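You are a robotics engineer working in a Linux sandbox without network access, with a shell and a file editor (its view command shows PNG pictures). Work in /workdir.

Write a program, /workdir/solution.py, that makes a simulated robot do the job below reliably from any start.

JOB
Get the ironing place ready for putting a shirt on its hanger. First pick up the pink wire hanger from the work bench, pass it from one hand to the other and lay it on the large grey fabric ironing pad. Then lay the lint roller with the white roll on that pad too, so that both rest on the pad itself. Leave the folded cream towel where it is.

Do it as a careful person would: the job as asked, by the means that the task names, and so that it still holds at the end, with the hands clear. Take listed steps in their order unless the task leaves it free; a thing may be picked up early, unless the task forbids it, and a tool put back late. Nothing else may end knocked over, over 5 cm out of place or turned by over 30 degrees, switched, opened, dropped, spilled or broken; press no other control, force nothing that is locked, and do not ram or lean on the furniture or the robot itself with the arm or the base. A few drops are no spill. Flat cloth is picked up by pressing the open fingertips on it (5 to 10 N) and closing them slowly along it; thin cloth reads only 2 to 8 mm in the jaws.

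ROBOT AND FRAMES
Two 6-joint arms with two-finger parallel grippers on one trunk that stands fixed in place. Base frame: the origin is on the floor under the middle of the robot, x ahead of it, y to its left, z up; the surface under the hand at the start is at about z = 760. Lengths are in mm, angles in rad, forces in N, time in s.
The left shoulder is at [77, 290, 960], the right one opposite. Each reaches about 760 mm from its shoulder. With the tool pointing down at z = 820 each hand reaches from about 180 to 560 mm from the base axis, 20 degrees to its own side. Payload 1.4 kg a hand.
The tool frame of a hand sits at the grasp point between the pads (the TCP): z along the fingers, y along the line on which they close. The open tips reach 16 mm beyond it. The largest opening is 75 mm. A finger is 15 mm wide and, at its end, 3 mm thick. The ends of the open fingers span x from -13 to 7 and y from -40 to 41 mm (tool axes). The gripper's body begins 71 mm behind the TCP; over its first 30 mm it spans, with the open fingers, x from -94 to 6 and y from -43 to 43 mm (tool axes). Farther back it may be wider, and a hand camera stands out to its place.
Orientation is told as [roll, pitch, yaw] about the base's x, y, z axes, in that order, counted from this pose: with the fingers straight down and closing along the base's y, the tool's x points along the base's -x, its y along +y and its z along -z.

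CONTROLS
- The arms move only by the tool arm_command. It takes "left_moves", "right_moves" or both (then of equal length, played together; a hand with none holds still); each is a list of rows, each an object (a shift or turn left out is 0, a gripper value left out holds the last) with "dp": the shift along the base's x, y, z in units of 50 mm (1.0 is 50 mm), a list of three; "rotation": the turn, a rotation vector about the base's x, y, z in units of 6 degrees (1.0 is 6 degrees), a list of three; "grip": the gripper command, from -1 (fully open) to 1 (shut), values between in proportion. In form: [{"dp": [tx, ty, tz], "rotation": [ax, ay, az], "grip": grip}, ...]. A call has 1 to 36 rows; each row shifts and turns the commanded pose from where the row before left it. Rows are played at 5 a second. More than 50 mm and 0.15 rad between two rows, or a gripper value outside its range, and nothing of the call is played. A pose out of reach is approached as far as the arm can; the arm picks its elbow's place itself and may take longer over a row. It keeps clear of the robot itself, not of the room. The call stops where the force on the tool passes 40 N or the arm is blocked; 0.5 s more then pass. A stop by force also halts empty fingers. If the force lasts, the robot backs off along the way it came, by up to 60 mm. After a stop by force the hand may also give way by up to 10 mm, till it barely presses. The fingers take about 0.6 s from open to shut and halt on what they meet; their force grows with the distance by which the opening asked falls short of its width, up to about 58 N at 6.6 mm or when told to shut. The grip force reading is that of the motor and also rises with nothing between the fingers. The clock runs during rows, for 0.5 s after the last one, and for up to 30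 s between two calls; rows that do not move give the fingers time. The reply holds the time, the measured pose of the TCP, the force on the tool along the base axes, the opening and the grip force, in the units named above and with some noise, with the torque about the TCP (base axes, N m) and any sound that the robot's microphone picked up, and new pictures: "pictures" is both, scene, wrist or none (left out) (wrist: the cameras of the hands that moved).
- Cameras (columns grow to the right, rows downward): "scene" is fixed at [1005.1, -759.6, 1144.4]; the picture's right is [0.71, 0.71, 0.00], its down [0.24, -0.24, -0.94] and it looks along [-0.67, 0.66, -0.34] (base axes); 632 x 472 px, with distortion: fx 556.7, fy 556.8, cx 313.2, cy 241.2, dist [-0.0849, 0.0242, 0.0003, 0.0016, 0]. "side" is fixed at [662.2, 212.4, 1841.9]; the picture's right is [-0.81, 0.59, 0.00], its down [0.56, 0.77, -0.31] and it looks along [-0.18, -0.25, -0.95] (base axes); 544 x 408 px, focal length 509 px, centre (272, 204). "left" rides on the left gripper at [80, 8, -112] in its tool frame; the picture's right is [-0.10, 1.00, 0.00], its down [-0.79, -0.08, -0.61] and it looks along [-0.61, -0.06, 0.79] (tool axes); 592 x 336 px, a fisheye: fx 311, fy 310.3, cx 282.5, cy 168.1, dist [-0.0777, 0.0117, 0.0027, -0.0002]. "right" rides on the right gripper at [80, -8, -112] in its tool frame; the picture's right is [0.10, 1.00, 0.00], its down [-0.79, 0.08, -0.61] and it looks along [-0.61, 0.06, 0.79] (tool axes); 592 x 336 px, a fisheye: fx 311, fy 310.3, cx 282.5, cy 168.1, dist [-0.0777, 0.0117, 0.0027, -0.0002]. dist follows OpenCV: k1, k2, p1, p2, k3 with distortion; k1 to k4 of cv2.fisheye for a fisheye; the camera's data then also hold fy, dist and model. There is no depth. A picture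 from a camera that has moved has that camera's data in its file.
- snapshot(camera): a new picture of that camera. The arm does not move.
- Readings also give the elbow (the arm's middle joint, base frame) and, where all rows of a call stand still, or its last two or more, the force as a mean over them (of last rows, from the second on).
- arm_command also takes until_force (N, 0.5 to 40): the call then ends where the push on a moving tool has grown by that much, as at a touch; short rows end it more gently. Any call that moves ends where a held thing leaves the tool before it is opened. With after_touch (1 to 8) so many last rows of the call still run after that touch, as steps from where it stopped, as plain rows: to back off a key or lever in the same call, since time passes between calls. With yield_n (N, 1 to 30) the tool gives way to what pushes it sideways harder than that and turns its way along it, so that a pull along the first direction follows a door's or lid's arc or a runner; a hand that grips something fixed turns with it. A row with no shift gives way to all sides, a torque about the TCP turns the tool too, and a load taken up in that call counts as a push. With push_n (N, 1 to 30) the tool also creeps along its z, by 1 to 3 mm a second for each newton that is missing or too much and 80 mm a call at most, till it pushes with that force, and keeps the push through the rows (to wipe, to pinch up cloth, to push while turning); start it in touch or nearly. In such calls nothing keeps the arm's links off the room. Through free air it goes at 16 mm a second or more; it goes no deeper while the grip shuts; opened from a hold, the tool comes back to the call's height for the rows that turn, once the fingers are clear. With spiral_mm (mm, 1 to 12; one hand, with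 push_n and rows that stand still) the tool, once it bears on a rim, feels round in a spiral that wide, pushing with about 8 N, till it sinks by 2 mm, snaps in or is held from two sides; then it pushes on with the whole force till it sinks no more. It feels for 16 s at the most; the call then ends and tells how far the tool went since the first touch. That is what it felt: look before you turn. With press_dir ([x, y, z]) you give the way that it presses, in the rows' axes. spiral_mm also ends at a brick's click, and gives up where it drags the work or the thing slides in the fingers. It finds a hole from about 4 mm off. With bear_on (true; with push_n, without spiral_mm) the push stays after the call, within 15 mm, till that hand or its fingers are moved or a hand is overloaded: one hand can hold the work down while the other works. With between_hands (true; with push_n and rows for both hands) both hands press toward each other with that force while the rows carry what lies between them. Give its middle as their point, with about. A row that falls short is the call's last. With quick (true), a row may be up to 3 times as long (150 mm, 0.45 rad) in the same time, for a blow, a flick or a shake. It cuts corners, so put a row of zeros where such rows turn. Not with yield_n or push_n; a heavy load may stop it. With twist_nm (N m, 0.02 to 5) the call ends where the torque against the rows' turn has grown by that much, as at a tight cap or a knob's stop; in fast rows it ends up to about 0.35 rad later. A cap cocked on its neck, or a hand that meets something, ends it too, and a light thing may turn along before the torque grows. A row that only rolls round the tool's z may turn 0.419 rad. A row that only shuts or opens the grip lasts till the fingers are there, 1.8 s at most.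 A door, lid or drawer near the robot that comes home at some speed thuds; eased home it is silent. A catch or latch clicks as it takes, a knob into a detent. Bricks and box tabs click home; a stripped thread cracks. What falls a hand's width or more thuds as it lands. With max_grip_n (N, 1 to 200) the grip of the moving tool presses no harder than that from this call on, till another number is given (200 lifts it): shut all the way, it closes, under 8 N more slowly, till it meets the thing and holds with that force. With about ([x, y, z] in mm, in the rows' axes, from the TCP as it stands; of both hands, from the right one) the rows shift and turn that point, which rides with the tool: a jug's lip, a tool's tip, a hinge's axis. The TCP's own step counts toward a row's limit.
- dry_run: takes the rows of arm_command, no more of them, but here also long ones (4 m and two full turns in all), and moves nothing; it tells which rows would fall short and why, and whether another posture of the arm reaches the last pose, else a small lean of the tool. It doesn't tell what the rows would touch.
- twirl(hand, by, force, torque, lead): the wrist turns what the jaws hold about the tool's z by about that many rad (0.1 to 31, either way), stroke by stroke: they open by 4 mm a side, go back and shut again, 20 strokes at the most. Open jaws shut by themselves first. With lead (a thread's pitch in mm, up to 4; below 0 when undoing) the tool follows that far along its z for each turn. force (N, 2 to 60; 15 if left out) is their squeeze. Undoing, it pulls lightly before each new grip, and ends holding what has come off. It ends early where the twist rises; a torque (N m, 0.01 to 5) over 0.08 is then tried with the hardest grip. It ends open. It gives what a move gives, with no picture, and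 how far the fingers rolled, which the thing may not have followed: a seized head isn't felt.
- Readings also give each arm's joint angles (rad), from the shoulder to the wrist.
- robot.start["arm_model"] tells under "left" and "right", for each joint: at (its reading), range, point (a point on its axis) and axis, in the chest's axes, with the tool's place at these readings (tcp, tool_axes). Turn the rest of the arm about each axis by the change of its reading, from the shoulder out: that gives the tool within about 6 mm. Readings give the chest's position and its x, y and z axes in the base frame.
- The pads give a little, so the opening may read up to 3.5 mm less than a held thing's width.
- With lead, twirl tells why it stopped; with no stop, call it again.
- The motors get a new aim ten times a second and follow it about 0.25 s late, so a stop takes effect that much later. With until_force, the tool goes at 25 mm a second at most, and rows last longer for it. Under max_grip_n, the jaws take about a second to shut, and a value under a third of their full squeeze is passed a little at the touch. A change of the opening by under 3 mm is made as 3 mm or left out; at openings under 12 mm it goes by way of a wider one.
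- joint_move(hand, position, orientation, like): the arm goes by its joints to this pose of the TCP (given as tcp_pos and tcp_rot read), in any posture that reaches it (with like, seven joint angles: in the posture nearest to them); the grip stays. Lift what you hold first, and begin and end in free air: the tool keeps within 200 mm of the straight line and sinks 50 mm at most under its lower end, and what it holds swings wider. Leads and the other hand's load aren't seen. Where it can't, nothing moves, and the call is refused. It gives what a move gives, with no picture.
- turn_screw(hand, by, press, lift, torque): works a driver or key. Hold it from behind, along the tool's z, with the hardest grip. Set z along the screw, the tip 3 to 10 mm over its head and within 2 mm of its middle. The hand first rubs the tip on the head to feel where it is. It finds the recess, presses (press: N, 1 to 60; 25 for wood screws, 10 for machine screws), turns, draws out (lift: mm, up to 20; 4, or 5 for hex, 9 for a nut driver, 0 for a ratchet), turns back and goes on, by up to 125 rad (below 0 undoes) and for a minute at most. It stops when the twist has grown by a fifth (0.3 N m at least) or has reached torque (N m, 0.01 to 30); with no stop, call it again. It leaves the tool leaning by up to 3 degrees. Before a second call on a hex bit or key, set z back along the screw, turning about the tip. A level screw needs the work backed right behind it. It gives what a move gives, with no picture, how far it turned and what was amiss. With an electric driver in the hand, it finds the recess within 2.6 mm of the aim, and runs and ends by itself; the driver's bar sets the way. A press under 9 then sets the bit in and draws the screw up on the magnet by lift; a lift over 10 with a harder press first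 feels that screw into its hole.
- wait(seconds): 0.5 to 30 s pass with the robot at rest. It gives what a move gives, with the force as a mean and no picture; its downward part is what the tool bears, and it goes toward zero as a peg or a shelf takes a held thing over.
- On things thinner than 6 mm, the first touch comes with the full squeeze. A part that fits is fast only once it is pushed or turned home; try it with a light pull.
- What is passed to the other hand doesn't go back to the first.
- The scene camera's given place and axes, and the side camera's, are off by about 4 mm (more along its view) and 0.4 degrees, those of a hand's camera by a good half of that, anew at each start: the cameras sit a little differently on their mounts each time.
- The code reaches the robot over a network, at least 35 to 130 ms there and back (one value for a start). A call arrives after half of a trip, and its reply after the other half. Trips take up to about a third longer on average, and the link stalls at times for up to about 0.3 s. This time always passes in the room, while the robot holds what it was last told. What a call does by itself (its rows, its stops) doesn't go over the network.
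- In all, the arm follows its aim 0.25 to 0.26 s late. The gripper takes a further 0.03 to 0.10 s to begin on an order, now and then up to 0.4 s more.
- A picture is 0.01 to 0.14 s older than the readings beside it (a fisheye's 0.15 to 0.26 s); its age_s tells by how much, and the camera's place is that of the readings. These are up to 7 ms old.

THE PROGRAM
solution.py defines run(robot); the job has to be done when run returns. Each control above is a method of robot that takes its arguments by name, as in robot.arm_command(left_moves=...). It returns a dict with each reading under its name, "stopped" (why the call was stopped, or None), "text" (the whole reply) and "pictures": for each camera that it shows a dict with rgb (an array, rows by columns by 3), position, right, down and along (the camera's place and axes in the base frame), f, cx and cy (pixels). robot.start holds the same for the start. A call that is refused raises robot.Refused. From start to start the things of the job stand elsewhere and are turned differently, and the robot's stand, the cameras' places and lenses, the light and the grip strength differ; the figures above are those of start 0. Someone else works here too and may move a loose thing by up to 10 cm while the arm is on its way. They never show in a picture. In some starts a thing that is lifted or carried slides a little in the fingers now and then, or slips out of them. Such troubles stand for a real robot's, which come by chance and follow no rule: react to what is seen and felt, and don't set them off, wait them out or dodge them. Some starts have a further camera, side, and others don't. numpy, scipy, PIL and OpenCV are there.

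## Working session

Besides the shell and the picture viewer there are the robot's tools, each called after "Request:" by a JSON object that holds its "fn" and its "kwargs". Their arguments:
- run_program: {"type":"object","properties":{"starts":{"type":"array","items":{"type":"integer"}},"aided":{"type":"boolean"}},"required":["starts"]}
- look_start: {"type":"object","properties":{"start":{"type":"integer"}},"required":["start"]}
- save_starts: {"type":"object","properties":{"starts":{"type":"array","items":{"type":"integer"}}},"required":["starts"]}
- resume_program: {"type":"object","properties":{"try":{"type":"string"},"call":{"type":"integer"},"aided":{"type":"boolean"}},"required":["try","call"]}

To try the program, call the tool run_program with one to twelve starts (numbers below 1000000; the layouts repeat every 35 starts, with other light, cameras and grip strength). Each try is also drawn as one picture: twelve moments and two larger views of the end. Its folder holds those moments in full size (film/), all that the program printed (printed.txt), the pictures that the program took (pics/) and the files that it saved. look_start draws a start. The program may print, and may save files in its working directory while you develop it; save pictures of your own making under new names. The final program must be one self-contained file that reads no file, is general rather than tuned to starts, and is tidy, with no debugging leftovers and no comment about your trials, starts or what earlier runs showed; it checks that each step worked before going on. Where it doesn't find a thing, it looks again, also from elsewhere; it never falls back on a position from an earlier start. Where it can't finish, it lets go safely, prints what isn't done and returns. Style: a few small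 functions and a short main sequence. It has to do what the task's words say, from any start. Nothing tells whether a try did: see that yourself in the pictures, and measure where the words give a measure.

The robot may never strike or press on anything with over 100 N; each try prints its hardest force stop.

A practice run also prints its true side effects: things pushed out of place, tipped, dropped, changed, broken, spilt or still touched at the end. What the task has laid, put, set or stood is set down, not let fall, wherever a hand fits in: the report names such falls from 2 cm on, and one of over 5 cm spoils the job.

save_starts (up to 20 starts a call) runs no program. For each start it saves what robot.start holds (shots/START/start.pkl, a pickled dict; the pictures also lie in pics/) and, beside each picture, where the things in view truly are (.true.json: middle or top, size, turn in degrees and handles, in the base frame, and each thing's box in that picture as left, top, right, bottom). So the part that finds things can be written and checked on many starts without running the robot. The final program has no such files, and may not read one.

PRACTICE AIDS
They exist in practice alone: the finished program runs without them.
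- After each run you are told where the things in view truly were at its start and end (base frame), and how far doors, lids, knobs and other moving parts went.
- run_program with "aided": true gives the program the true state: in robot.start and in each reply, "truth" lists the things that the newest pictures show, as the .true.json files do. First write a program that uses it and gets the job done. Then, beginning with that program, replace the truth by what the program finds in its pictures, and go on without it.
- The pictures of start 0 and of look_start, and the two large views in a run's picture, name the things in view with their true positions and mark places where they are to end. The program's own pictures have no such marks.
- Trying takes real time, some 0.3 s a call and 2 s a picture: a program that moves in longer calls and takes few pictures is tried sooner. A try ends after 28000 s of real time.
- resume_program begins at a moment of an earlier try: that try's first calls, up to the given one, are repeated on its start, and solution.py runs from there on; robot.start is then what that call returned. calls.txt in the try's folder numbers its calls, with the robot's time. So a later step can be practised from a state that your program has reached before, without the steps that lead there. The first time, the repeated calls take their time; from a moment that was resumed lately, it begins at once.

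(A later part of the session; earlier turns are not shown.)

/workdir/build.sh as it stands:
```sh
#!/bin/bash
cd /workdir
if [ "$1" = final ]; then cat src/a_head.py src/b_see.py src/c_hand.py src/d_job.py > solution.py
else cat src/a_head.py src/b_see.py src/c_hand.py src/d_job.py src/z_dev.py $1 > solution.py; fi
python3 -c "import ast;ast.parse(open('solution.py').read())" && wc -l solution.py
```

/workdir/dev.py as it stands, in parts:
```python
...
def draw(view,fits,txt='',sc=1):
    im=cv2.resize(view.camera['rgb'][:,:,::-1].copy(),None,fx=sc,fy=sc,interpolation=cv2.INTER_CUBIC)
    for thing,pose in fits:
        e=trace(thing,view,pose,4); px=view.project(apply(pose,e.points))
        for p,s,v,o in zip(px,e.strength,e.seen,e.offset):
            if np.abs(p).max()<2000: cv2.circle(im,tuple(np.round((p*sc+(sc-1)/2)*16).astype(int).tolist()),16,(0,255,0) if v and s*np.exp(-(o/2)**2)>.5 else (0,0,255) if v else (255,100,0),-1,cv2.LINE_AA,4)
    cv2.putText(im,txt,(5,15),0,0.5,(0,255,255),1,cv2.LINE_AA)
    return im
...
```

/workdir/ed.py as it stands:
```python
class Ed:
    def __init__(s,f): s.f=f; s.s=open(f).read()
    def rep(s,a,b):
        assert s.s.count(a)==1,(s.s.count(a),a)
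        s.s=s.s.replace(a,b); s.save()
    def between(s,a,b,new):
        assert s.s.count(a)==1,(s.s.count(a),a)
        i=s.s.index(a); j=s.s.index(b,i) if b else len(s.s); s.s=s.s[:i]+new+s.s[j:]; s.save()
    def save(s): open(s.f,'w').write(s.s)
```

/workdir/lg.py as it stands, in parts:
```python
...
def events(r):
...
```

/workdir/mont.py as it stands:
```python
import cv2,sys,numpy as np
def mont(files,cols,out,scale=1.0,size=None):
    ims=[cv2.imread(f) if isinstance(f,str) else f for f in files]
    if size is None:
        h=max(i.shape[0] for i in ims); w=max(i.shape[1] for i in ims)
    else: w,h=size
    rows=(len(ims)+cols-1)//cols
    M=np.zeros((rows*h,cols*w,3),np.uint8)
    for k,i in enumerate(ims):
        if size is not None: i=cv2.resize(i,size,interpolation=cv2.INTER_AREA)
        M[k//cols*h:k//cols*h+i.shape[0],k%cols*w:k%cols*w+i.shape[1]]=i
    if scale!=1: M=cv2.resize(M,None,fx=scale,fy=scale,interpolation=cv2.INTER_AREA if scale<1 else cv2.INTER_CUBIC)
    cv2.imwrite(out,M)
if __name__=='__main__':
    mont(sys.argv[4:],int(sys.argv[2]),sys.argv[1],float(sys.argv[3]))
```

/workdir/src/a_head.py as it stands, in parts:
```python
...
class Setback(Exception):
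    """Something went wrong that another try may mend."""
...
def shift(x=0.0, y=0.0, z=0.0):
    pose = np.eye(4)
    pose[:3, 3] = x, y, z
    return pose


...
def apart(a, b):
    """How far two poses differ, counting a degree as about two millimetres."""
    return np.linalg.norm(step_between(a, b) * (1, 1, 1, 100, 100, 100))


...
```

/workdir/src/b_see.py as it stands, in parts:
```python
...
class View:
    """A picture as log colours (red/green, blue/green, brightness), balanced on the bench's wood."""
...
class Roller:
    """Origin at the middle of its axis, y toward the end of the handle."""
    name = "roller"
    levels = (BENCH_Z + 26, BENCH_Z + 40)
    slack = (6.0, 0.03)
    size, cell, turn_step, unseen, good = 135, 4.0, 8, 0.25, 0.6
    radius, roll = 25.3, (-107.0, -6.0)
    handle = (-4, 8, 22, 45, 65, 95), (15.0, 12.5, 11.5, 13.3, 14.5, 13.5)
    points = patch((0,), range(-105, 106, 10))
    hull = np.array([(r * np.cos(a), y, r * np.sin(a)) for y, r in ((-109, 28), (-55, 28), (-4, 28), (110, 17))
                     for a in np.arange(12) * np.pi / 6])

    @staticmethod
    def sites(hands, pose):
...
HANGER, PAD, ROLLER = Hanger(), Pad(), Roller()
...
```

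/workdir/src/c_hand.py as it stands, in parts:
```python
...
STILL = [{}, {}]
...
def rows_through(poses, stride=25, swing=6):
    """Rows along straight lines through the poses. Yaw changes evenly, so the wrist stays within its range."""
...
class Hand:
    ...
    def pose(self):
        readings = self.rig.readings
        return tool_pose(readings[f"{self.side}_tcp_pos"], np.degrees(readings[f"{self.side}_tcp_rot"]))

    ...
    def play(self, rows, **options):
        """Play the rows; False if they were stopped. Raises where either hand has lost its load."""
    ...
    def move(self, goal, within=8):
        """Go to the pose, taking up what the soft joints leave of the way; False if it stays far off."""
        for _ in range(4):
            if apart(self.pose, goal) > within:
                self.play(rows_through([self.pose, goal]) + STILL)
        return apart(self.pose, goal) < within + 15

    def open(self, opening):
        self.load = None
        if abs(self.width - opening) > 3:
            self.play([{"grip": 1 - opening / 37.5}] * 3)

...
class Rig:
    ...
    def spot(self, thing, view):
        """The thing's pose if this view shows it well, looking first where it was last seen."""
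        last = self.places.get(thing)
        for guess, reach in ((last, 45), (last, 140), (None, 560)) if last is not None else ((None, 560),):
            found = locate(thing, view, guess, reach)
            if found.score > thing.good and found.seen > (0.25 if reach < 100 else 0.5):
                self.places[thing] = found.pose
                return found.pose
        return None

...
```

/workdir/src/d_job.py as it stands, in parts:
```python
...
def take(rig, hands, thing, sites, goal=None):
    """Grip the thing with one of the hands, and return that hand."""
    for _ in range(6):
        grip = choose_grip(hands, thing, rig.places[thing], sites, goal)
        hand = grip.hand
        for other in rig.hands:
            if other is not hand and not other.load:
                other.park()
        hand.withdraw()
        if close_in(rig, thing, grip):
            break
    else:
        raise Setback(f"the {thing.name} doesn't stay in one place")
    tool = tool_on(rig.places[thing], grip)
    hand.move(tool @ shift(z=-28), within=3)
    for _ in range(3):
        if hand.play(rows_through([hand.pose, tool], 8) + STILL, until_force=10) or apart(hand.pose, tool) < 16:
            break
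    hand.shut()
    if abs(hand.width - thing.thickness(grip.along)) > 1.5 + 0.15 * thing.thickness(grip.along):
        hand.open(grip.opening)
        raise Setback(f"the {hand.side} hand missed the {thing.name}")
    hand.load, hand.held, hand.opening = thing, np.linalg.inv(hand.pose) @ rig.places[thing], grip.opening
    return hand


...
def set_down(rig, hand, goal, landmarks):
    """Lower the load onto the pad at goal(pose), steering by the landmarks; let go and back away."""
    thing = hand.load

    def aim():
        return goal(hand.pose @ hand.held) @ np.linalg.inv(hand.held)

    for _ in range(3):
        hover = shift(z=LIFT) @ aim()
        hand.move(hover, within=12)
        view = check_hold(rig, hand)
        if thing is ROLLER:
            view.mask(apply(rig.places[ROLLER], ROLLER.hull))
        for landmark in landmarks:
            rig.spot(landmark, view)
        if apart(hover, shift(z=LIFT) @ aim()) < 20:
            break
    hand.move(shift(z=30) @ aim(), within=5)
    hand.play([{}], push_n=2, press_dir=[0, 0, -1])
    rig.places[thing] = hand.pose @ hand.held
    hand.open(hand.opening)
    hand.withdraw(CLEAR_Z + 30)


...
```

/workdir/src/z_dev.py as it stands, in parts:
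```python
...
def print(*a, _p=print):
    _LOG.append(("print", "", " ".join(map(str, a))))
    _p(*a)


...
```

```bash
cd /workdir && python3 lg.py s 0 30 && python3 - <<'E'
from lg import *
for e in events(0):
    if 'push_n' in e.k: print([l for l in e.d['text'].split('\n') if not l.startswith(('left_','right_','chest'))])
E
python3 lg.py p 0
```

```text
30 37s take/move l n3 [384 69 896|0 -15 -91] F[0 0 -1] w32.5 
31 39s take/move l n3 [384 69 897|0 -15 -91] F[3 -1 0] w32.5 
32 40s take/move l n3 [383 69 899|0 -15 -91] F[4 -2 0] w32.5 
33 42s take l n6 [383 62 882|1 -16 -92] F[0 0 1] w32.5 
34 44s take/shut l n4 [383 62 881|1 -15 -91] F[-1 1 1] w3.9 
35 45s open r n3 [381 -127 899|-18 -15 96] F[1 0 -2] w39.8 
36 46s park/withdraw/move r n5 [362 -144 957|-18 -15 95] F[0 0 -1] w39.8 
37 50s park/move r n16 [242 -467 995|-1 -1 45] F[-2 2 -2] w39.8 
38 53s set_down/move l n11 [459 244 865|6 -12 -59] F[-5 0 0] w3.9 
39   set_down left hanger r45 0.97/0.42 [478 218 851 h32] d[2 -1 0 0 1 0] [554 264 858 y123 t90]
39   set_down left pad r45 0.98/0.51 [517 233 763 h-1] d[-2 5 -9 1 2 -1] [520 230 767 y90 t0]
40 55s set_down/move l n5 [467 250 815|6 -12 -59] F[0 -1 1] w3.9 
41 56s set_down/move l n3 [462 252 810|6 -12 -59] F[1 0 1] w3.9 
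42 57s set_down l n1 [462 252 810|6 -12 -59] F[0 0 2] w3.9 
43 59s set_down/open l n3 [462 252 809|6 -12 -59] F[-2 0 1] w31.8 
44 61s set_down/withdraw/move l n7 [439 267 910|5 -11 -59] F[-1 -1 -3] w31.8 
45   find left hanger r45 0.99/0.62 [476 227 768 h32] d[-6 1 -27 0 1 0] [557 272 776 y123 t90]
45   find left pad r45 1.00/0.53 [514 234 763 h-1] d[-3 1 0 0 0 0] [520 230 767 y90 t0]
46   find side roller r560 0.84/1.00 [398 -163 781 h-180]  [401 -156 786 y90 t0]
47 64s pick_up/take/choose_grip/choose_grip/open l n3 [439 267 911|5 -11 -59] F[1 -1 -1] w71.8 
48   GRIP hand=left along=-45 opening=72 lean=15 roll=-20 short=8
49 68s pick_up/take/close_in/move l n17 [364 -88 888|21 -15 -95] F[-3 5 0] w71.8 
50   close_in left roller r45 0.82/0.77 [405 -142 781 h179] d[7 21 0 2 0 -1] [401 -156 786 y90 t0]
52 70s pick_up/take/close_in/move l n5 [390 -88 831|21 -14 -96] F[0 0 1] w71.8 
53 71s pick_up/take/close_in/move l n3 [390 -86 826|21 -14 -96] F[0 -1 1] w71.8 
54   close_in left roller r45 0.62/0.96 [409 -147 778 h-180] d[3 -5 -3 2 0 1] [401 -156 786 y90 t0]
56 73s pick_up/take/move l n3 [394 -87 809|20 -13 -95] F[-3 3 0] w71.8 
57 74s pick_up/take/move l n3 [398 -94 815|21 -14 -95] F[-3 4 0] w71.8 
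58 76s pick_up/take l n6 [404 -101 790|21 -14 -95] F[-4 4 1] w71.8 
59 78s pick_up/take/shut l n4 [405 -100 790|21 -14 -95] F[-1 2 2] w51.1 
60 80s pick_up/move l n6 [402 -95 851|19 -12 -94] F[-1 0 -2] w51.1 
61 81s pick_up/move l n3 [404 -100 867|20 -14 -95] F[0 -1 -3] w51.1 
62   pick_up left roller r45 0.62/0.74 [408 -148 856 h180] d[0 -2 1 0 0 0] [400 -156 862 y90 t1]
63 85s set_down/move l n15 [421 203 892|20 -17 -68] F[4 -2 -1] w50.8 
64 86s set_down/move l n3 [420 207 885|19 -17 -69] F[0 0 0] w50.8 
65   set_down left roller r45 0.53/0.74 [447 163 875 h-153] d[3 -2 -1 -1 0 1] [442 159 887 y117 t3]
65   set_down left hanger r45 0.65/0.20 [483 221 766 h35] d[7 -5 -2 3 1 3] [557 272 776 y123 t90]
65   set_down left hanger r140 0.63/0.19 [480 229 768 h32] d[4 2 0 1 0 0] [557 272 776 y123 t90]
65   set_down left hanger r560 0.62/0.18 [478 232 769 h31]  [557 272 776 y123 t90]
66 90s set_down/move l n5 [420 208 831|19 -16 -69] F[0 -1 0] w50.8 
67 91s set_down l n1 [420 208 830|19 -16 -68] F[0 0 0] w50.8 
68 92s set_down/open l n3 [421 208 830|19 -17 -69] F[0 -1 1] w71.8 
69 94s set_down/withdraw/move l n6 [381 221 914|19 -16 -69] F[0 1 -2] w71.8 
70   find left roller r45 0.28/0.92 [444 169 837 h-148] d[0 4 16 0 0 6] [443 159 800 y117 t0]
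70   find left roller r140 0.28/0.92 [444 169 837 h-148] d[0 4 16 0 0 6] [443 159 800 y117 t0]
70   find left roller r560 0.27/1.00 [458 137 765 h-154]  [443 159 800 y117 t0]
71   find side roller r45 0.48/1.00 [443 166 820 h-154] d[-2 1 0 0 0 0] [443 159 800 y117 t0]
71   find side roller r140 0.48/1.00 [443 166 820 h-154] d[-2 1 0 0 0 0] [443 159 800 y117 t0]
71   find side roller r560 0.46/0.85 [48 199 800 h-113]  [443 159 800 y117 t0]
72   find scene roller r45 0.41/1.00 [458 145 821 h-155] d[14 -20 0 0 0 -1] [443 159 800 y117 t0]
72   find scene roller r140 0.57/1.00 [489 87 820 h-152] d[45 -78 -1 0 0 2] [443 159 800 y117 t0]
72   find scene roller r560 0.63/1.00 [406 222 783 h-152]  [443 159 800 y117 t0]
72   find scene hanger r45 0.96/1.00 [477 230 773 h33] d[1 3 5 -1 -2 1] [557 272 776 y123 t90]
72   find scene pad r45 0.85/1.00 [502 270 759 h0] d[-13 36 -4 -1 -1 1] [520 230 767 y90 t0]
73 99s withdraw/move l n5 [362 228 960|19 -16 -69] F[0 1 -1] w71.8 
74 101s move l n8 [232 280 995|0 0 -89] F[0 0 -1] w71.8 
['t: 57.3', "left joints allow a turn about the tool's z of: [1.222, -2.967]"]
['t: 90.8', "left joints allow a turn about the tool's z of: [1.222, -2.967]"]
```

View /workdir/v/a.png

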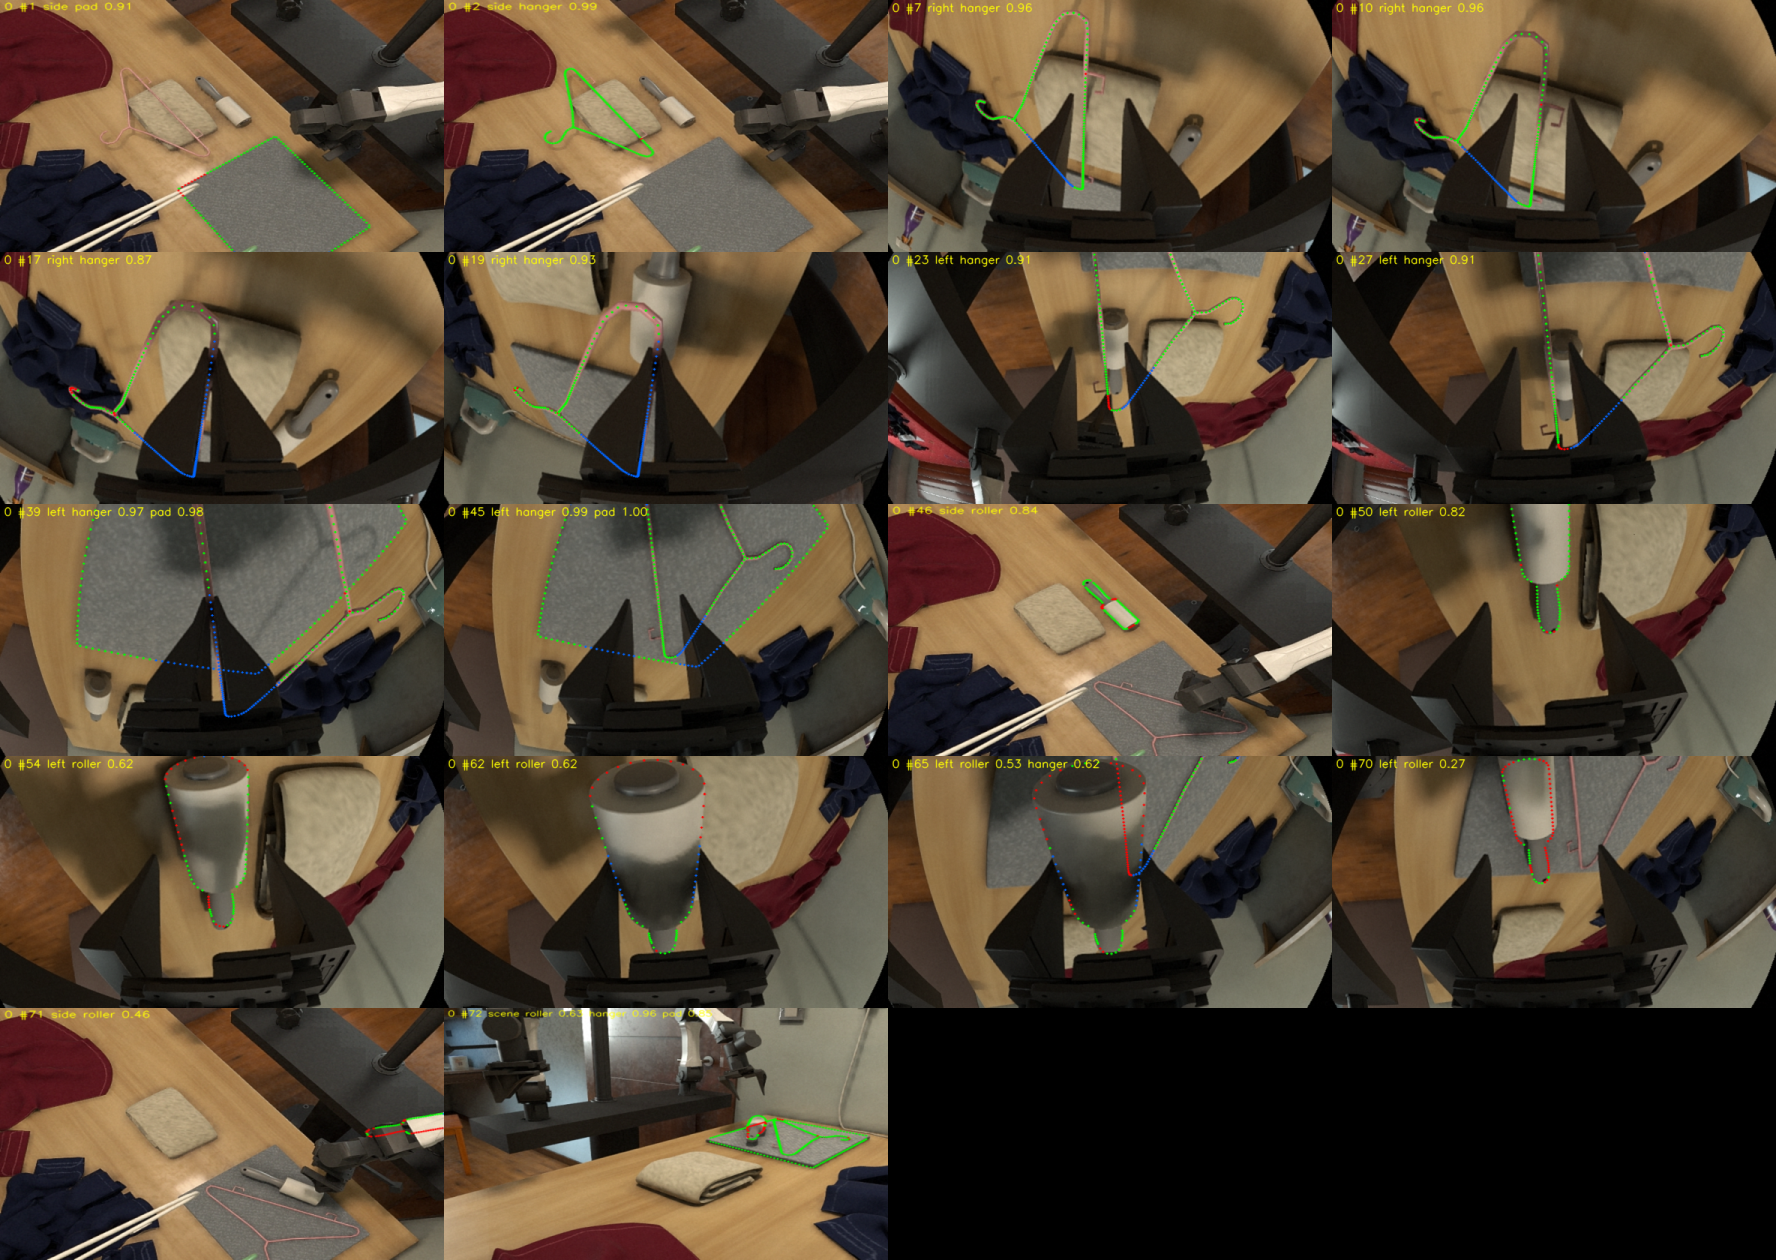

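```bash
cd /workdir && cat > src/x1.py <<'E'

def _experiment(robot):
    def say(tag,r): print(tag,r['t'],r['left_tcp_pos'],r['left_ft_force'],r['stopped'],[l for l in r['text'].split('\n') if not l.startswith(('left','right','chest','t:'))])
    say('s',robot.start)
    for k in (dict(push_n=3,press_dir=[0,0,-1]),dict(push_n=5,press_dir=[0,0,-1]),dict(push_n=3)):
        for n in (4,12):
            say(f'{k} {n}',robot.arm_command(left_moves=[{}]*n,**k))
        say('rest',robot.arm_command(left_moves=[{}]*3))
        z=robot.arm_command(left_moves=[{}])['left_tcp_pos'][2]
        say('up',robot.arm_command(left_moves=[{'dp':[0,0,(850-z)/150]}]*3+[{}]*2))
        say('dn',robot.arm_command(left_moves=[{'dp':[0,0,-0.15]}]*3+[{}]*2))
E
./build.sh src/x1.py
```

```text
817 solution.py
```

Request:
{"fn": "resume_program", "kwargs": {"try": "runs/009_start0", "call": 66}}

```text
start 0: the program ran to its end; ended at 119 s after 18 calls; force stops 0; side effects: lint roller is still touched; picture: runs/010_start0/film.png
truly, at the start (base frame, mm): wire hanger middle [634.0, -200.0, 818.0], turned 90.0 degrees; ironing pad middle [520.0, 230.0, 767.0], turned 90.0 degrees; lint roller middle [401.0, -156.0, 786.0], turned 90.0 degrees; left bench drawer middle [462.0, 184.0, 632.0], slid to 0.0 (shut 0.0, open 330.0); folded hand towel middle [545.0, -191.0, 787.0], turned 90.0 degrees
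truly, at the end (base frame, mm): wire hanger middle [557.0, 273.0, 776.0], turned 123.0 degrees; ironing pad middle [520.0, 230.0, 767.0], turned 90.0 degrees; lint roller middle [452.0, 159.0, 827.0], turned 118.0 degrees; left bench drawer middle [462.0, 184.0, 632.0], slid to 0.0 (shut 0.0, open 330.0); iron cord middle [637.0, 471.0, 916.0]; folded hand towel middle [545.0, -191.0, 787.0], turned 90.0 degrees
truly, parts that move: left bench drawer slides from 0 (shut) to 330 (open) mm: 0 at the start, 0 to 0 on the way, 0 at the end; bench light switch rocker turns from -7 (shut) to 7 (open) degrees: 7 at the start, 7 to 7 on the way, 7 at the end; door handle turns from 0 (shut) to 40 (open) degrees: -0 at the start, -0 to -0 on the way, -0 at the end; middle bench drawer slides from 0 (shut) to 330 (open) mm: 0 at the start, 0 to 0 on the way, 0 at the end; right bench drawer slides from 0 (shut) to 330 (open) mm: 0 at the start, 0 to 0 on the way, 0 at the end
s 90.0 [419.8, 207.8, 831.1] [-0.5, 0.0, 1.4] None []
{'push_n': 3, 'press_dir': [0, 0, -1]} 4 91.4 [420.3, 207.7, 820.3] [0.1, -0.9, 0.3] None []
{'push_n': 3, 'press_dir': [0, 0, -1]} 12 94.4 [422.7, 207.2, 802.2] [-0.2, -0.3, 4.3] None []
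rest 95.6 [422.8, 207.2, 802.2] [-0.4, -1.3, 4.4] None []
up 98.0 [417.0, 209.5, 835.9] [-0.2, -0.1, -3.2] None []
dn 99.6 [420.0, 207.9, 822.4] [-0.4, -1.1, 0.1] None []
{'push_n': 5, 'press_dir': [0, 0, -1]} 4 101.0 [420.7, 208.1, 811.0] [-0.9, -0.4, 2.0] None []
{'push_n': 5, 'press_dir': [0, 0, -1]} 12 104.1 [422.5, 207.8, 801.6] [-1.9, -0.7, 5.6] None []
rest 105.3 [422.6, 207.8, 801.6] [-1.3, 0.0, 6.6] None []
up 107.8 [415.4, 210.6, 832.3] [-0.8, -1.0, -2.4] None []
dn 109.4 [419.2, 209.2, 819.6] [-0.8, -0.7, 1.0] None []
{'push_n': 3} 4 110.8 [420.7, 209.0, 811.7] [-1.4, 0.4, -0.1] None []
{'push_n': 3} 12 113.8 [425.7, 207.8, 800.6] [-3.1, 0.5, 2.6] None []
rest 115.0 [425.9, 207.7, 800.6] [-4.3, 1.4, 3.3] None []
up 117.5 [424.3, 208.0, 838.9] [-0.6, -0.7, -4.0] None []
dn 119.1 [429.0, 206.4, 826.6] [-0.8, -0.4, 0.3] None []
```

```bash
cd /workdir && python3 - <<'E'
from ed import Ed
e=Ed('src/c_hand.py')
e.rep('''    def open(self, opening):''','''    def creep_down(self, seconds):
        """Sink till the hand or its load presses lightly on something; True if it had hardly any way to go."""
        height = self.pose[2, 3]
        self.play([{}] * round(5 * seconds), push_n=3, press_dir=[0, 0, -1])
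        return height - self.pose[2, 3] < 3 * seconds

    def open(self, opening):''')
e.rep("if found.score > thing.good and","if found.score > (0.7 if view.tool is None else thing.good) and")
e=Ed('src/d_job.py')
e.rep('''    hand.move(shift(z=30) @ aim(), within=5)
    hand.play([{}], push_n=2, press_dir=[0, 0, -1])
''','''    hand.move(shift(z=30) @ aim(), within=5)
    if not any(hand.creep_down(seconds) for seconds in (2.4, 1, 1, 1, 1)):
        raise Setback(f"the {thing.name} doesn't touch down")
''')
e.rep('''    hand.move(tool @ shift(z=-28), within=3)
    for _ in range(3):
        if hand.play(rows_through([hand.pose, tool], 8) + STILL, until_force=10) or apart(hand.pose, tool) < 16:
            break
''','''    hand.move(tool @ shift(z=-30), within=4)
    for _ in range(3):
        if hand.play(rows_through([hand.pose, tool], 8) + STILL, until_force=10):
            break
        if apart(hand.pose, tool) < 20:
            hand.creep_down(1)
            break
''')
e=Ed('src/b_see.py')
e.rep("135, 4.0, 8, 0.25, 0.6","135, 4.0, 8, 0.25, 0.5")
E
./build.sh
```

```text
816 solution.py
```

Request:
{"fn": "run_program", "kwargs": {"starts": [36,37,38,40,44,53], "aided": true}}

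```text
start 36: the program ran to its end; ended at 147 s after 89 calls; force stops 0; side effects: none; picture: runs/011_start36/film.png
truly, at the start (base frame, mm): wire hanger middle [584.0, -150.0, 818.0], turned 90.0 degrees; ironing pad middle [470.0, 280.0, 767.0], turned 90.0 degrees; lint roller middle [299.0, -80.0, 786.0], turned 90.0 degrees; left bench drawer middle [412.0, 233.0, 632.0], slid to 0.0 (shut 0.0, open 330.0); folded hand towel middle [495.0, -141.0, 787.0], turned 90.0 degrees; iron cord middle [587.0, 521.0, 916.0]; middle bench drawer middle [413.0, -220.0, 632.0], slid to 0.0 (shut 0.0, open 330.0); right bench drawer middle [413.0, -673.0, 632.0], slid to 0.0 (shut 0.0, open 330.0)
truly, at the end (base frame, mm): wire hanger middle [517.0, 323.0, 776.0], turned 123.0 degrees; ironing pad middle [470.0, 280.0, 767.0], turned 90.0 degrees; lint roller middle [403.0, 212.0, 800.0], turned 116.0 degrees; bench light switch rocker middle [280.0, 545.0, 1243.0], turned to 7.0 degrees (shut -7.0, open 7.0); left bench drawer middle [412.0, 233.0, 632.0], slid to 0.0 (shut 0.0, open 330.0); iron cord middle [587.0, 521.0, 916.0]; right bench drawer middle [413.0, -673.0, 632.0], slid to 0.0 (shut 0.0, open 330.0)
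truly, parts that move: left bench drawer slides from 0 (shut) to 330 (open) mm: 0 at the start, 0 to 0 on the way, 0 at the end; middle bench drawer slides from 0 (shut) to 330 (open) mm: 0 at the start, 0 to 0 on the way, 0 at the end; right bench drawer slides from 0 (shut) to 330 (open) mm: 0 at the start, 0 to 0 on the way, 0 at the end; door handle turns from 0 (shut) to 40 (open) degrees: -0 at the start, -0 to -0 on the way, -0 at the end; bench light switch rocker turns from -7 (shut) to 7 (open) degrees: 7 at the start, 7 to 7 on the way, 7 at the end

start 37: the program ran to its end; ended at 133 s after 135 calls; force stops 0; side effects: none; picture: runs/011_start37/film.png
truly, at the start (base frame, mm): wire hanger middle [534.0, -150.0, 818.0], turned 90.0 degrees; ironing pad middle [420.0, 280.0, 767.0], turned 90.0 degrees; lint roller middle [269.0, -117.0, 786.0], turned -97.0 degrees; iron cord middle [537.0, 521.0, 916.0]; folded hand towel middle [445.0, -141.0, 787.0], turned 90.0 degrees; middle bench drawer middle [362.0, -220.0, 632.0], slid to 0.0 (shut 0.0, open 330.0); right bench drawer middle [362.0, -673.0, 632.0], slid to 0.0 (shut 0.0, open 330.0)
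truly, at the end (base frame, mm): wire hanger middle [465.0, 328.0, 776.0], turned 123.0 degrees; ironing pad middle [420.0, 280.0, 767.0], turned 90.0 degrees; lint roller middle [269.0, -117.0, 786.0], turned -97.0 degrees; bench light switch rocker middle [230.0, 545.0, 1243.0], turned to 7.0 degrees (shut -7.0, open 7.0); left bench drawer middle [362.0, 233.0, 632.0], slid to 0.0 (shut 0.0, open 330.0); iron cord middle [537.0, 521.0, 916.0]; right bench drawer middle [362.0, -673.0, 632.0], slid to 0.0 (shut 0.0, open 330.0); folded hand towel middle [445.0, -141.0, 787.0], turned 90.0 degrees
truly, parts that move: middle bench drawer slides from 0 (shut) to 330 (open) mm: 0 at the start, 0 to 0 on the way, 0 at the end; right bench drawer slides from 0 (shut) to 330 (open) mm: 0 at the start, 0 to 0 on the way, 0 at the end; bench light switch rocker turns from -7 (shut) to 7 (open) degrees: 7 at the start, 7 to 7 on the way, 7 at the end; left bench drawer slides from 0 (shut) to 330 (open) mm: 0 at the start, 0 to 0 on the way, 0 at the end
Setback: the left hand doesn't see the roller.
Setback: the left hand doesn't see the roller.
Setback: the roller is out of reach.
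Setback: the left hand doesn't see the roller.
Setback: the left hand doesn't see the roller.
Not done: lay_roller

start 38: the program ran to its end; ended at 95 s after 74 calls; force stops 0; side effects: none; picture: runs/011_start38/film.png
truly, at the start (base frame, mm): wire hanger middle [484.0, -100.0, 818.0], turned 90.0 degrees; ironing pad middle [370.0, 330.0, 767.0], turned 90.0 degrees; lint roller middle [207.0, -111.0, 786.0], turned -81.0 degrees; iron cord middle [487.0, 571.0, 916.0]; folded hand towel middle [395.0, -91.0, 787.0], turned 90.0 degrees; right bench drawer middle [313.0, -623.0, 632.0], slid to 0.0 (shut 0.0, open 330.0); bench light switch rocker middle [180.0, 595.0, 1243.0], turned to 7.0 degrees (shut -7.0, open 7.0)
truly, at the end (base frame, mm): wire hanger middle [413.0, 373.0, 776.0], turned 123.0 degrees; ironing pad middle [370.0, 330.0, 767.0], turned 90.0 degrees; lint roller middle [207.0, -111.0, 786.0], turned -81.0 degrees; iron cord middle [487.0, 571.0, 916.0]; right bench drawer middle [313.0, -623.0, 632.0], slid to 0.0 (shut 0.0, open 330.0); bench light switch rocker middle [180.0, 595.0, 1243.0], turned to 7.0 degrees (shut -7.0, open 7.0)
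truly, parts that move: right bench drawer slides from 0 (shut) to 330 (open) mm: 0 at the start, 0 to 0 on the way, 0 at the end; bench light switch rocker turns from -7 (shut) to 7 (open) degrees: 7 at the start, 7 to 7 on the way, 7 at the end
Setback: the left hand doesn't see the roller.
Setback: the left hand doesn't see the roller.
Setback: the left hand doesn't see the roller.
Setback: the left hand doesn't see the roller.
Setback: the left hand doesn't see the roller.
Not done: lay_roller

start 40: the program ran to its end; ended at 201 s after 130 calls; force stops 1, the hardest at 40 N; side effects: none; picture: runs/011_start40/film.png
truly, at the start (base frame, mm): wire hanger middle [484.0, -200.0, 818.0], turned 90.0 degrees; ironing pad middle [370.0, 230.0, 767.0], turned 90.0 degrees; lint roller middle [221.0, -182.0, 786.0], turned 80.0 degrees; folded hand towel middle [395.0, -191.0, 787.0], turned 90.0 degrees; iron cord middle [487.0, 471.0, 916.0]
truly, at the end (base frame, mm): wire hanger middle [413.0, 274.0, 776.0], turned 123.0 degrees; ironing pad middle [370.0, 230.0, 767.0], turned 90.0 degrees; lint roller middle [298.0, 149.0, 800.0], turned 116.0 degrees; iron cord middle [487.0, 471.0, 916.0]; bench light switch rocker middle [180.0, 495.0, 1243.0], turned to 7.0 degrees (shut -7.0, open 7.0); folded hand towel middle [395.0, -191.0, 787.0], turned 90.0 degrees; iron plug middle [430.0, 498.0, 1300.0], turned 0.0 degrees
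truly, parts that move: bench light switch rocker turns from -7 (shut) to 7 (open) degrees: 7 at the start, 7 to 7 on the way, 7 at the end
Setback: the roller doesn't rest on the pad itself.
Setback: the left hand doesn't see the roller.
Setback: the left hand doesn't see the roller.
Setback: the left hand doesn't see the roller.
Setback: the left hand doesn't see the roller.
Not done: lay_roller

start 44: the program ran to its end; ended at 155 s after 98 calls; force stops 0; side effects: none; picture: runs/011_start44/film.png
truly, at the start (base frame, mm): wire hanger middle [534.0, -250.0, 818.0], turned 90.0 degrees; ironing pad middle [420.0, 180.0, 767.0], turned 90.0 degrees; lint roller middle [266.0, -254.0, 786.0], turned 78.0 degrees; folded hand towel middle [445.0, -241.0, 787.0], turned 90.0 degrees; left bench drawer middle [362.0, 133.0, 632.0], slid to 0.0 (shut 0.0, open 330.0); iron cord middle [537.0, 421.0, 916.0]; middle bench drawer middle [362.0, -320.0, 632.0], slid to 0.0 (shut 0.0, open 330.0)
truly, at the end (base frame, mm): wire hanger middle [472.0, 230.0, 776.0], turned 123.0 degrees; ironing pad middle [420.0, 180.0, 767.0], turned 90.0 degrees; lint roller middle [356.0, 115.0, 800.0], turned 125.0 degrees; bench light switch rocker middle [230.0, 445.0, 1243.0], turned to 7.0 degrees (shut -7.0, open 7.0); iron cord middle [537.0, 421.0, 916.0]; folded hand towel middle [445.0, -241.0, 787.0], turned 90.0 degrees; middle bench drawer middle [362.0, -320.0, 632.0], slid to 0.0 (shut 0.0, open 330.0); left bench drawer middle [362.0, 133.0, 632.0], slid to 0.0 (shut 0.0, open 330.0); door handle middle [-157.0, 482.0, 1000.0], turned to -0.0 degrees (shut 0.0, open 40.0); iron plug middle [480.0, 448.0, 1300.0], turned 0.0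 degrees
truly, parts that move: left bench drawer slides from 0 (shut) to 330 (open) mm: 0 at the start, 0 to 0 on the way, 0 at the end; middle bench drawer slides from 0 (shut) to 330 (open) mm: 0 at the start, 0 to 0 on the way, 0 at the end; door handle turns from 0 (shut) to 40 (open) degrees: -0 at the start, -0 to -0 on the way, -0 at the end; bench light switch rocker turns from -7 (shut) to 7 (open) degrees: 7 at the start, 7 to 7 on the way, 7 at the end

start 53: the program ran to its end; ended at 114 s after 278 calls; force stops 0; side effects: none; picture: runs/011_start53/film.png
truly, at the start (base frame, mm): wire hanger middle [484.0, -250.0, 818.0], turned 90.0 degrees; ironing pad middle [370.0, 180.0, 767.0], turned 90.0 degrees; lint roller middle [207.0, -185.0, 786.0], turned 91.0 degrees; folded hand towel middle [395.0, -241.0, 787.0], turned 90.0 degrees; iron cord middle [487.0, 421.0, 916.0]; bench light switch rocker middle [180.0, 445.0, 1243.0], turned to 7.0 degrees (shut -7.0, open 7.0)
truly, at the end (base frame, mm): wire hanger middle [413.0, 224.0, 776.0], turned 123.0 degrees; ironing pad middle [370.0, 180.0, 767.0], turned 90.0 degrees; lint roller middle [207.0, -185.0, 786.0], turned 91.0 degrees; iron cord middle [487.0, 421.0, 916.0]; bench light switch rocker middle [180.0, 445.0, 1243.0], turned to 7.0 degrees (shut -7.0, open 7.0); folded hand towel middle [395.0, -241.0, 787.0], turned 90.0 degrees; iron plug middle [430.0, 448.0, 1300.0], turned 0.0 degrees
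truly, parts that move: bench light switch rocker turns from -7 (shut) to 7 (open) degrees: 7 at the start, 7 to 7 on the way, 7 at the end
Setback: the roller is out of reach.
Setback: the roller is out of reach.
Setback: the roller is out of reach.
Setback: the roller is out of reach.
Setback: the roller is out of reach.
Not done: lay_roller
```

```bash
cd /workdir && cat > t7.py <<'E'
from lg import *
ims=[]
for r in sys.argv[1:]:
    seen=[];
    for e in events(r):
        if e.kind=='fit' and e.d['thing']=='roller' and e.view[0] in('left','right') and e.d['reach']==45 and 'close_in' in e.where or e.kind=='fit' and e.d['thing']=='roller' and 'lay_roller/find' in e.where and e.d['reach']==45 and e.view[0] in('left','right'):
            if len(seen)<3: seen.append(e.n); ims.append(draw(View(*e.view[1:]),[(ROLLER,e.d['pose'])],f"{r} #{e.n} {e.view[0]} {e.d['score']:.2f} {e.d['seen']:.2f}"))
mont(ims,3,'v/a.png')
E
python3 t7.py 37 38 40 44; python3 lg.py b 37 44 75 | cut -c1-170;  python3 lg.py b 38 44 60 | cut -c1-170
```

```text
44   find left hanger r45 0.98/0.60 [391 286 775 h33] d[0 7 -3 0 1 0] [465 328 776 y123 t90]
44   find left pad r45 0.99/0.55 [423 288 771 h-0] d[-1 2 -1 0 0 0] [420 280 767 y90 t0]
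45   find side roller r560 0.85/1.00 [265 -113 785 h-7]  [269 -117 786 y-97 t0]
47   GRIP hand=left along=45 opening=52 lean=15 roll=0 short=5
49   close_in left roller r45 0.73/1.00 [271 -125 789 h-7] d[7 -12 4 -1 0 0] [269 -117 786 y-97 t0]
52   close_in left roller r45 0.49/1.00 [268 -131 787 h-7] d[-4 -6 -2 0 0 0] [269 -117 786 y-97 t0]
52   close_in left roller r140 0.49/1.00 [268 -131 787 h-7] d[-4 -6 -2 0 0 0] [269 -117 786 y-97 t0]
52   close_in left roller r560 0.29/0.74 [-49 -152 781 h-174]  [269 -117 786 y-97 t0]
52   >> Setback: the left hand doesn't see the roller.
54   find side roller r45 0.71/1.00 [266 -112 789 h-7] d[-6 13 0 0 0 0] [269 -117 786 y-97 t0]
55   GRIP hand=left along=45 opening=52 lean=15 roll=0 short=5
57   close_in left roller r45 0.70/1.00 [273 -125 789 h-6] d[7 -13 -1 0 0 0] [269 -117 786 y-97 t0]
61   close_in left roller r45 0.46/1.00 [267 -130 786 h-7] d[-6 -4 -2 0 0 0] [269 -117 786 y-97 t0]
61   close_in left roller r140 0.46/1.00 [267 -130 786 h-7] d[-6 -4 -2 0 0 0] [269 -117 786 y-97 t0]
61   close_in left roller r560 0.30/0.83 [-84 -190 773 h-174]  [269 -117 786 y-97 t0]
61   >> Setback: the left hand doesn't see the roller.
63   find side roller r45 0.70/1.00 [266 -112 788 h-7] d[-8 13 0 0 0 0] [269 -117 786 y-97 t0]
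63   find side roller r140 0.70/1.00 [266 -112 788 h-7] d[-7 13 0 0 0 0] [269 -117 786 y-97 t0]
63   find side roller r560 0.33/1.00 [54 -59 801 h124]  [269 -117 786 y-97 t0]
64   find scene roller r45 0.41/1.00 [277 -125 788 h-8] d[4 0 0 0 0 -1] [269 -117 786 y-97 t0]
64   find scene roller r140 0.41/1.00 [277 -125 788 h-8] d[4 0 0 0 0 -1] [269 -117 786 y-97 t0]
64   find scene roller r560 0.42/1.00 [262 -112 784 h-5]  [269 -117 786 y-97 t0]
66   find left roller r45 0.37/0.40 [286 -178 796 h8] d[13 -52 7 0 0 14] [269 -117 786 y-97 t0]
66   find left roller r140 0.63/0.51 [128 -49 780 h-4] d[-145 77 -8 0 0 2] [269 -117 786 y-97 t0]
44   find side roller r560 0.68/1.00 [216 -104 786 h12]  [207 -111 786 y-81 t0]
45   find scene roller r560 0.54/1.00 [202 -107 784 h8]  [207 -111 786 y-81 t0]
47   find left roller r560 0.32/1.00 [-100 95 801 h6]  [207 -111 786 y-81 t0]
48   find right roller r560 0.75/1.00 [201 -122 782 h9]  [207 -111 786 y-81 t0]
50   GRIP hand=left along=45 opening=52 lean=15 roll=30 short=10
52   close_in left roller r45 0.00/0.95 [201 -122 782 h9] d[0 0 0 0 0 0] [207 -111 786 y-81 t0]
52   close_in left roller r140 0.01/0.62 [72 -226 785 h33] d[-128 -104 2 0 1 24] [207 -111 786 y-81 t0]
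52   close_in left roller r560 0.25/0.64 [-27 -36 806 h-60]  [207 -111 786 y-81 t0]
52   >> Setback: the left hand doesn't see the roller.
53   find side roller r45 0.77/1.00 [212 -105 782 h9] d[12 17 0 0 0 0] [207 -111 786 y-81 t0]
54   GRIP hand=left along=45 opening=52 lean=15 roll=20 short=7
56   close_in left roller r45 0.00/0.93 [212 -105 782 h9] d[0 0 0 0 0 0] [207 -111 786 y-81 t0]
56   close_in left roller r140 0.02/0.63 [91 -199 782 h31] d[-122 -94 0 0 1 23] [207 -111 786 y-81 t0]
56   close_in left roller r560 0.25/0.99 [-104 -75 779 h-57]  [207 -111 786 y-81 t0]
56   >> Setback: the left hand doesn't see the roller.
57   find side roller r45 0.70/1.00 [216 -104 782 h12] d[4 1 0 0 0 4] [207 -111 786 y-81 t0]
57   find side roller r140 0.70/1.00 [216 -104 782 h12] d[4 1 0 0 0 4] [207 -111 786 y-81 t0]
57   find side roller r560 0.41/1.00 [416 154 800 h-90]  [207 -111 786 y-81 t0]
58   find scene roller r45 0.59/1.00 [193 -97 778 h9] d[-20 8 -3 0 0 0] [207 -111 786 y-81 t0]
58   find scene roller r140 0.59/1.00 [193 -97 778 h9] d[-20 8 -3 0 0 0] [207 -111 786 y-81 t0]
58   find scene roller r560 0.58/1.00 [201 -107 785 h8]  [207 -111 786 y-81 t0]
60   find left roller r45 0.39/0.71 [231 -119 777 h14] d[19 -14 -5 0 0 5] [207 -111 786 y-81 t0]
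60   find left roller r140 0.46/0.57 [134 -47 769 h-1] d[-78 58 -13 1 0 -9] [207 -111 786 y-81 t0]
60   find left roller r560 0.36/0.88 [-105 95 796 h6]  [207 -111 786 y-81 t0]
```

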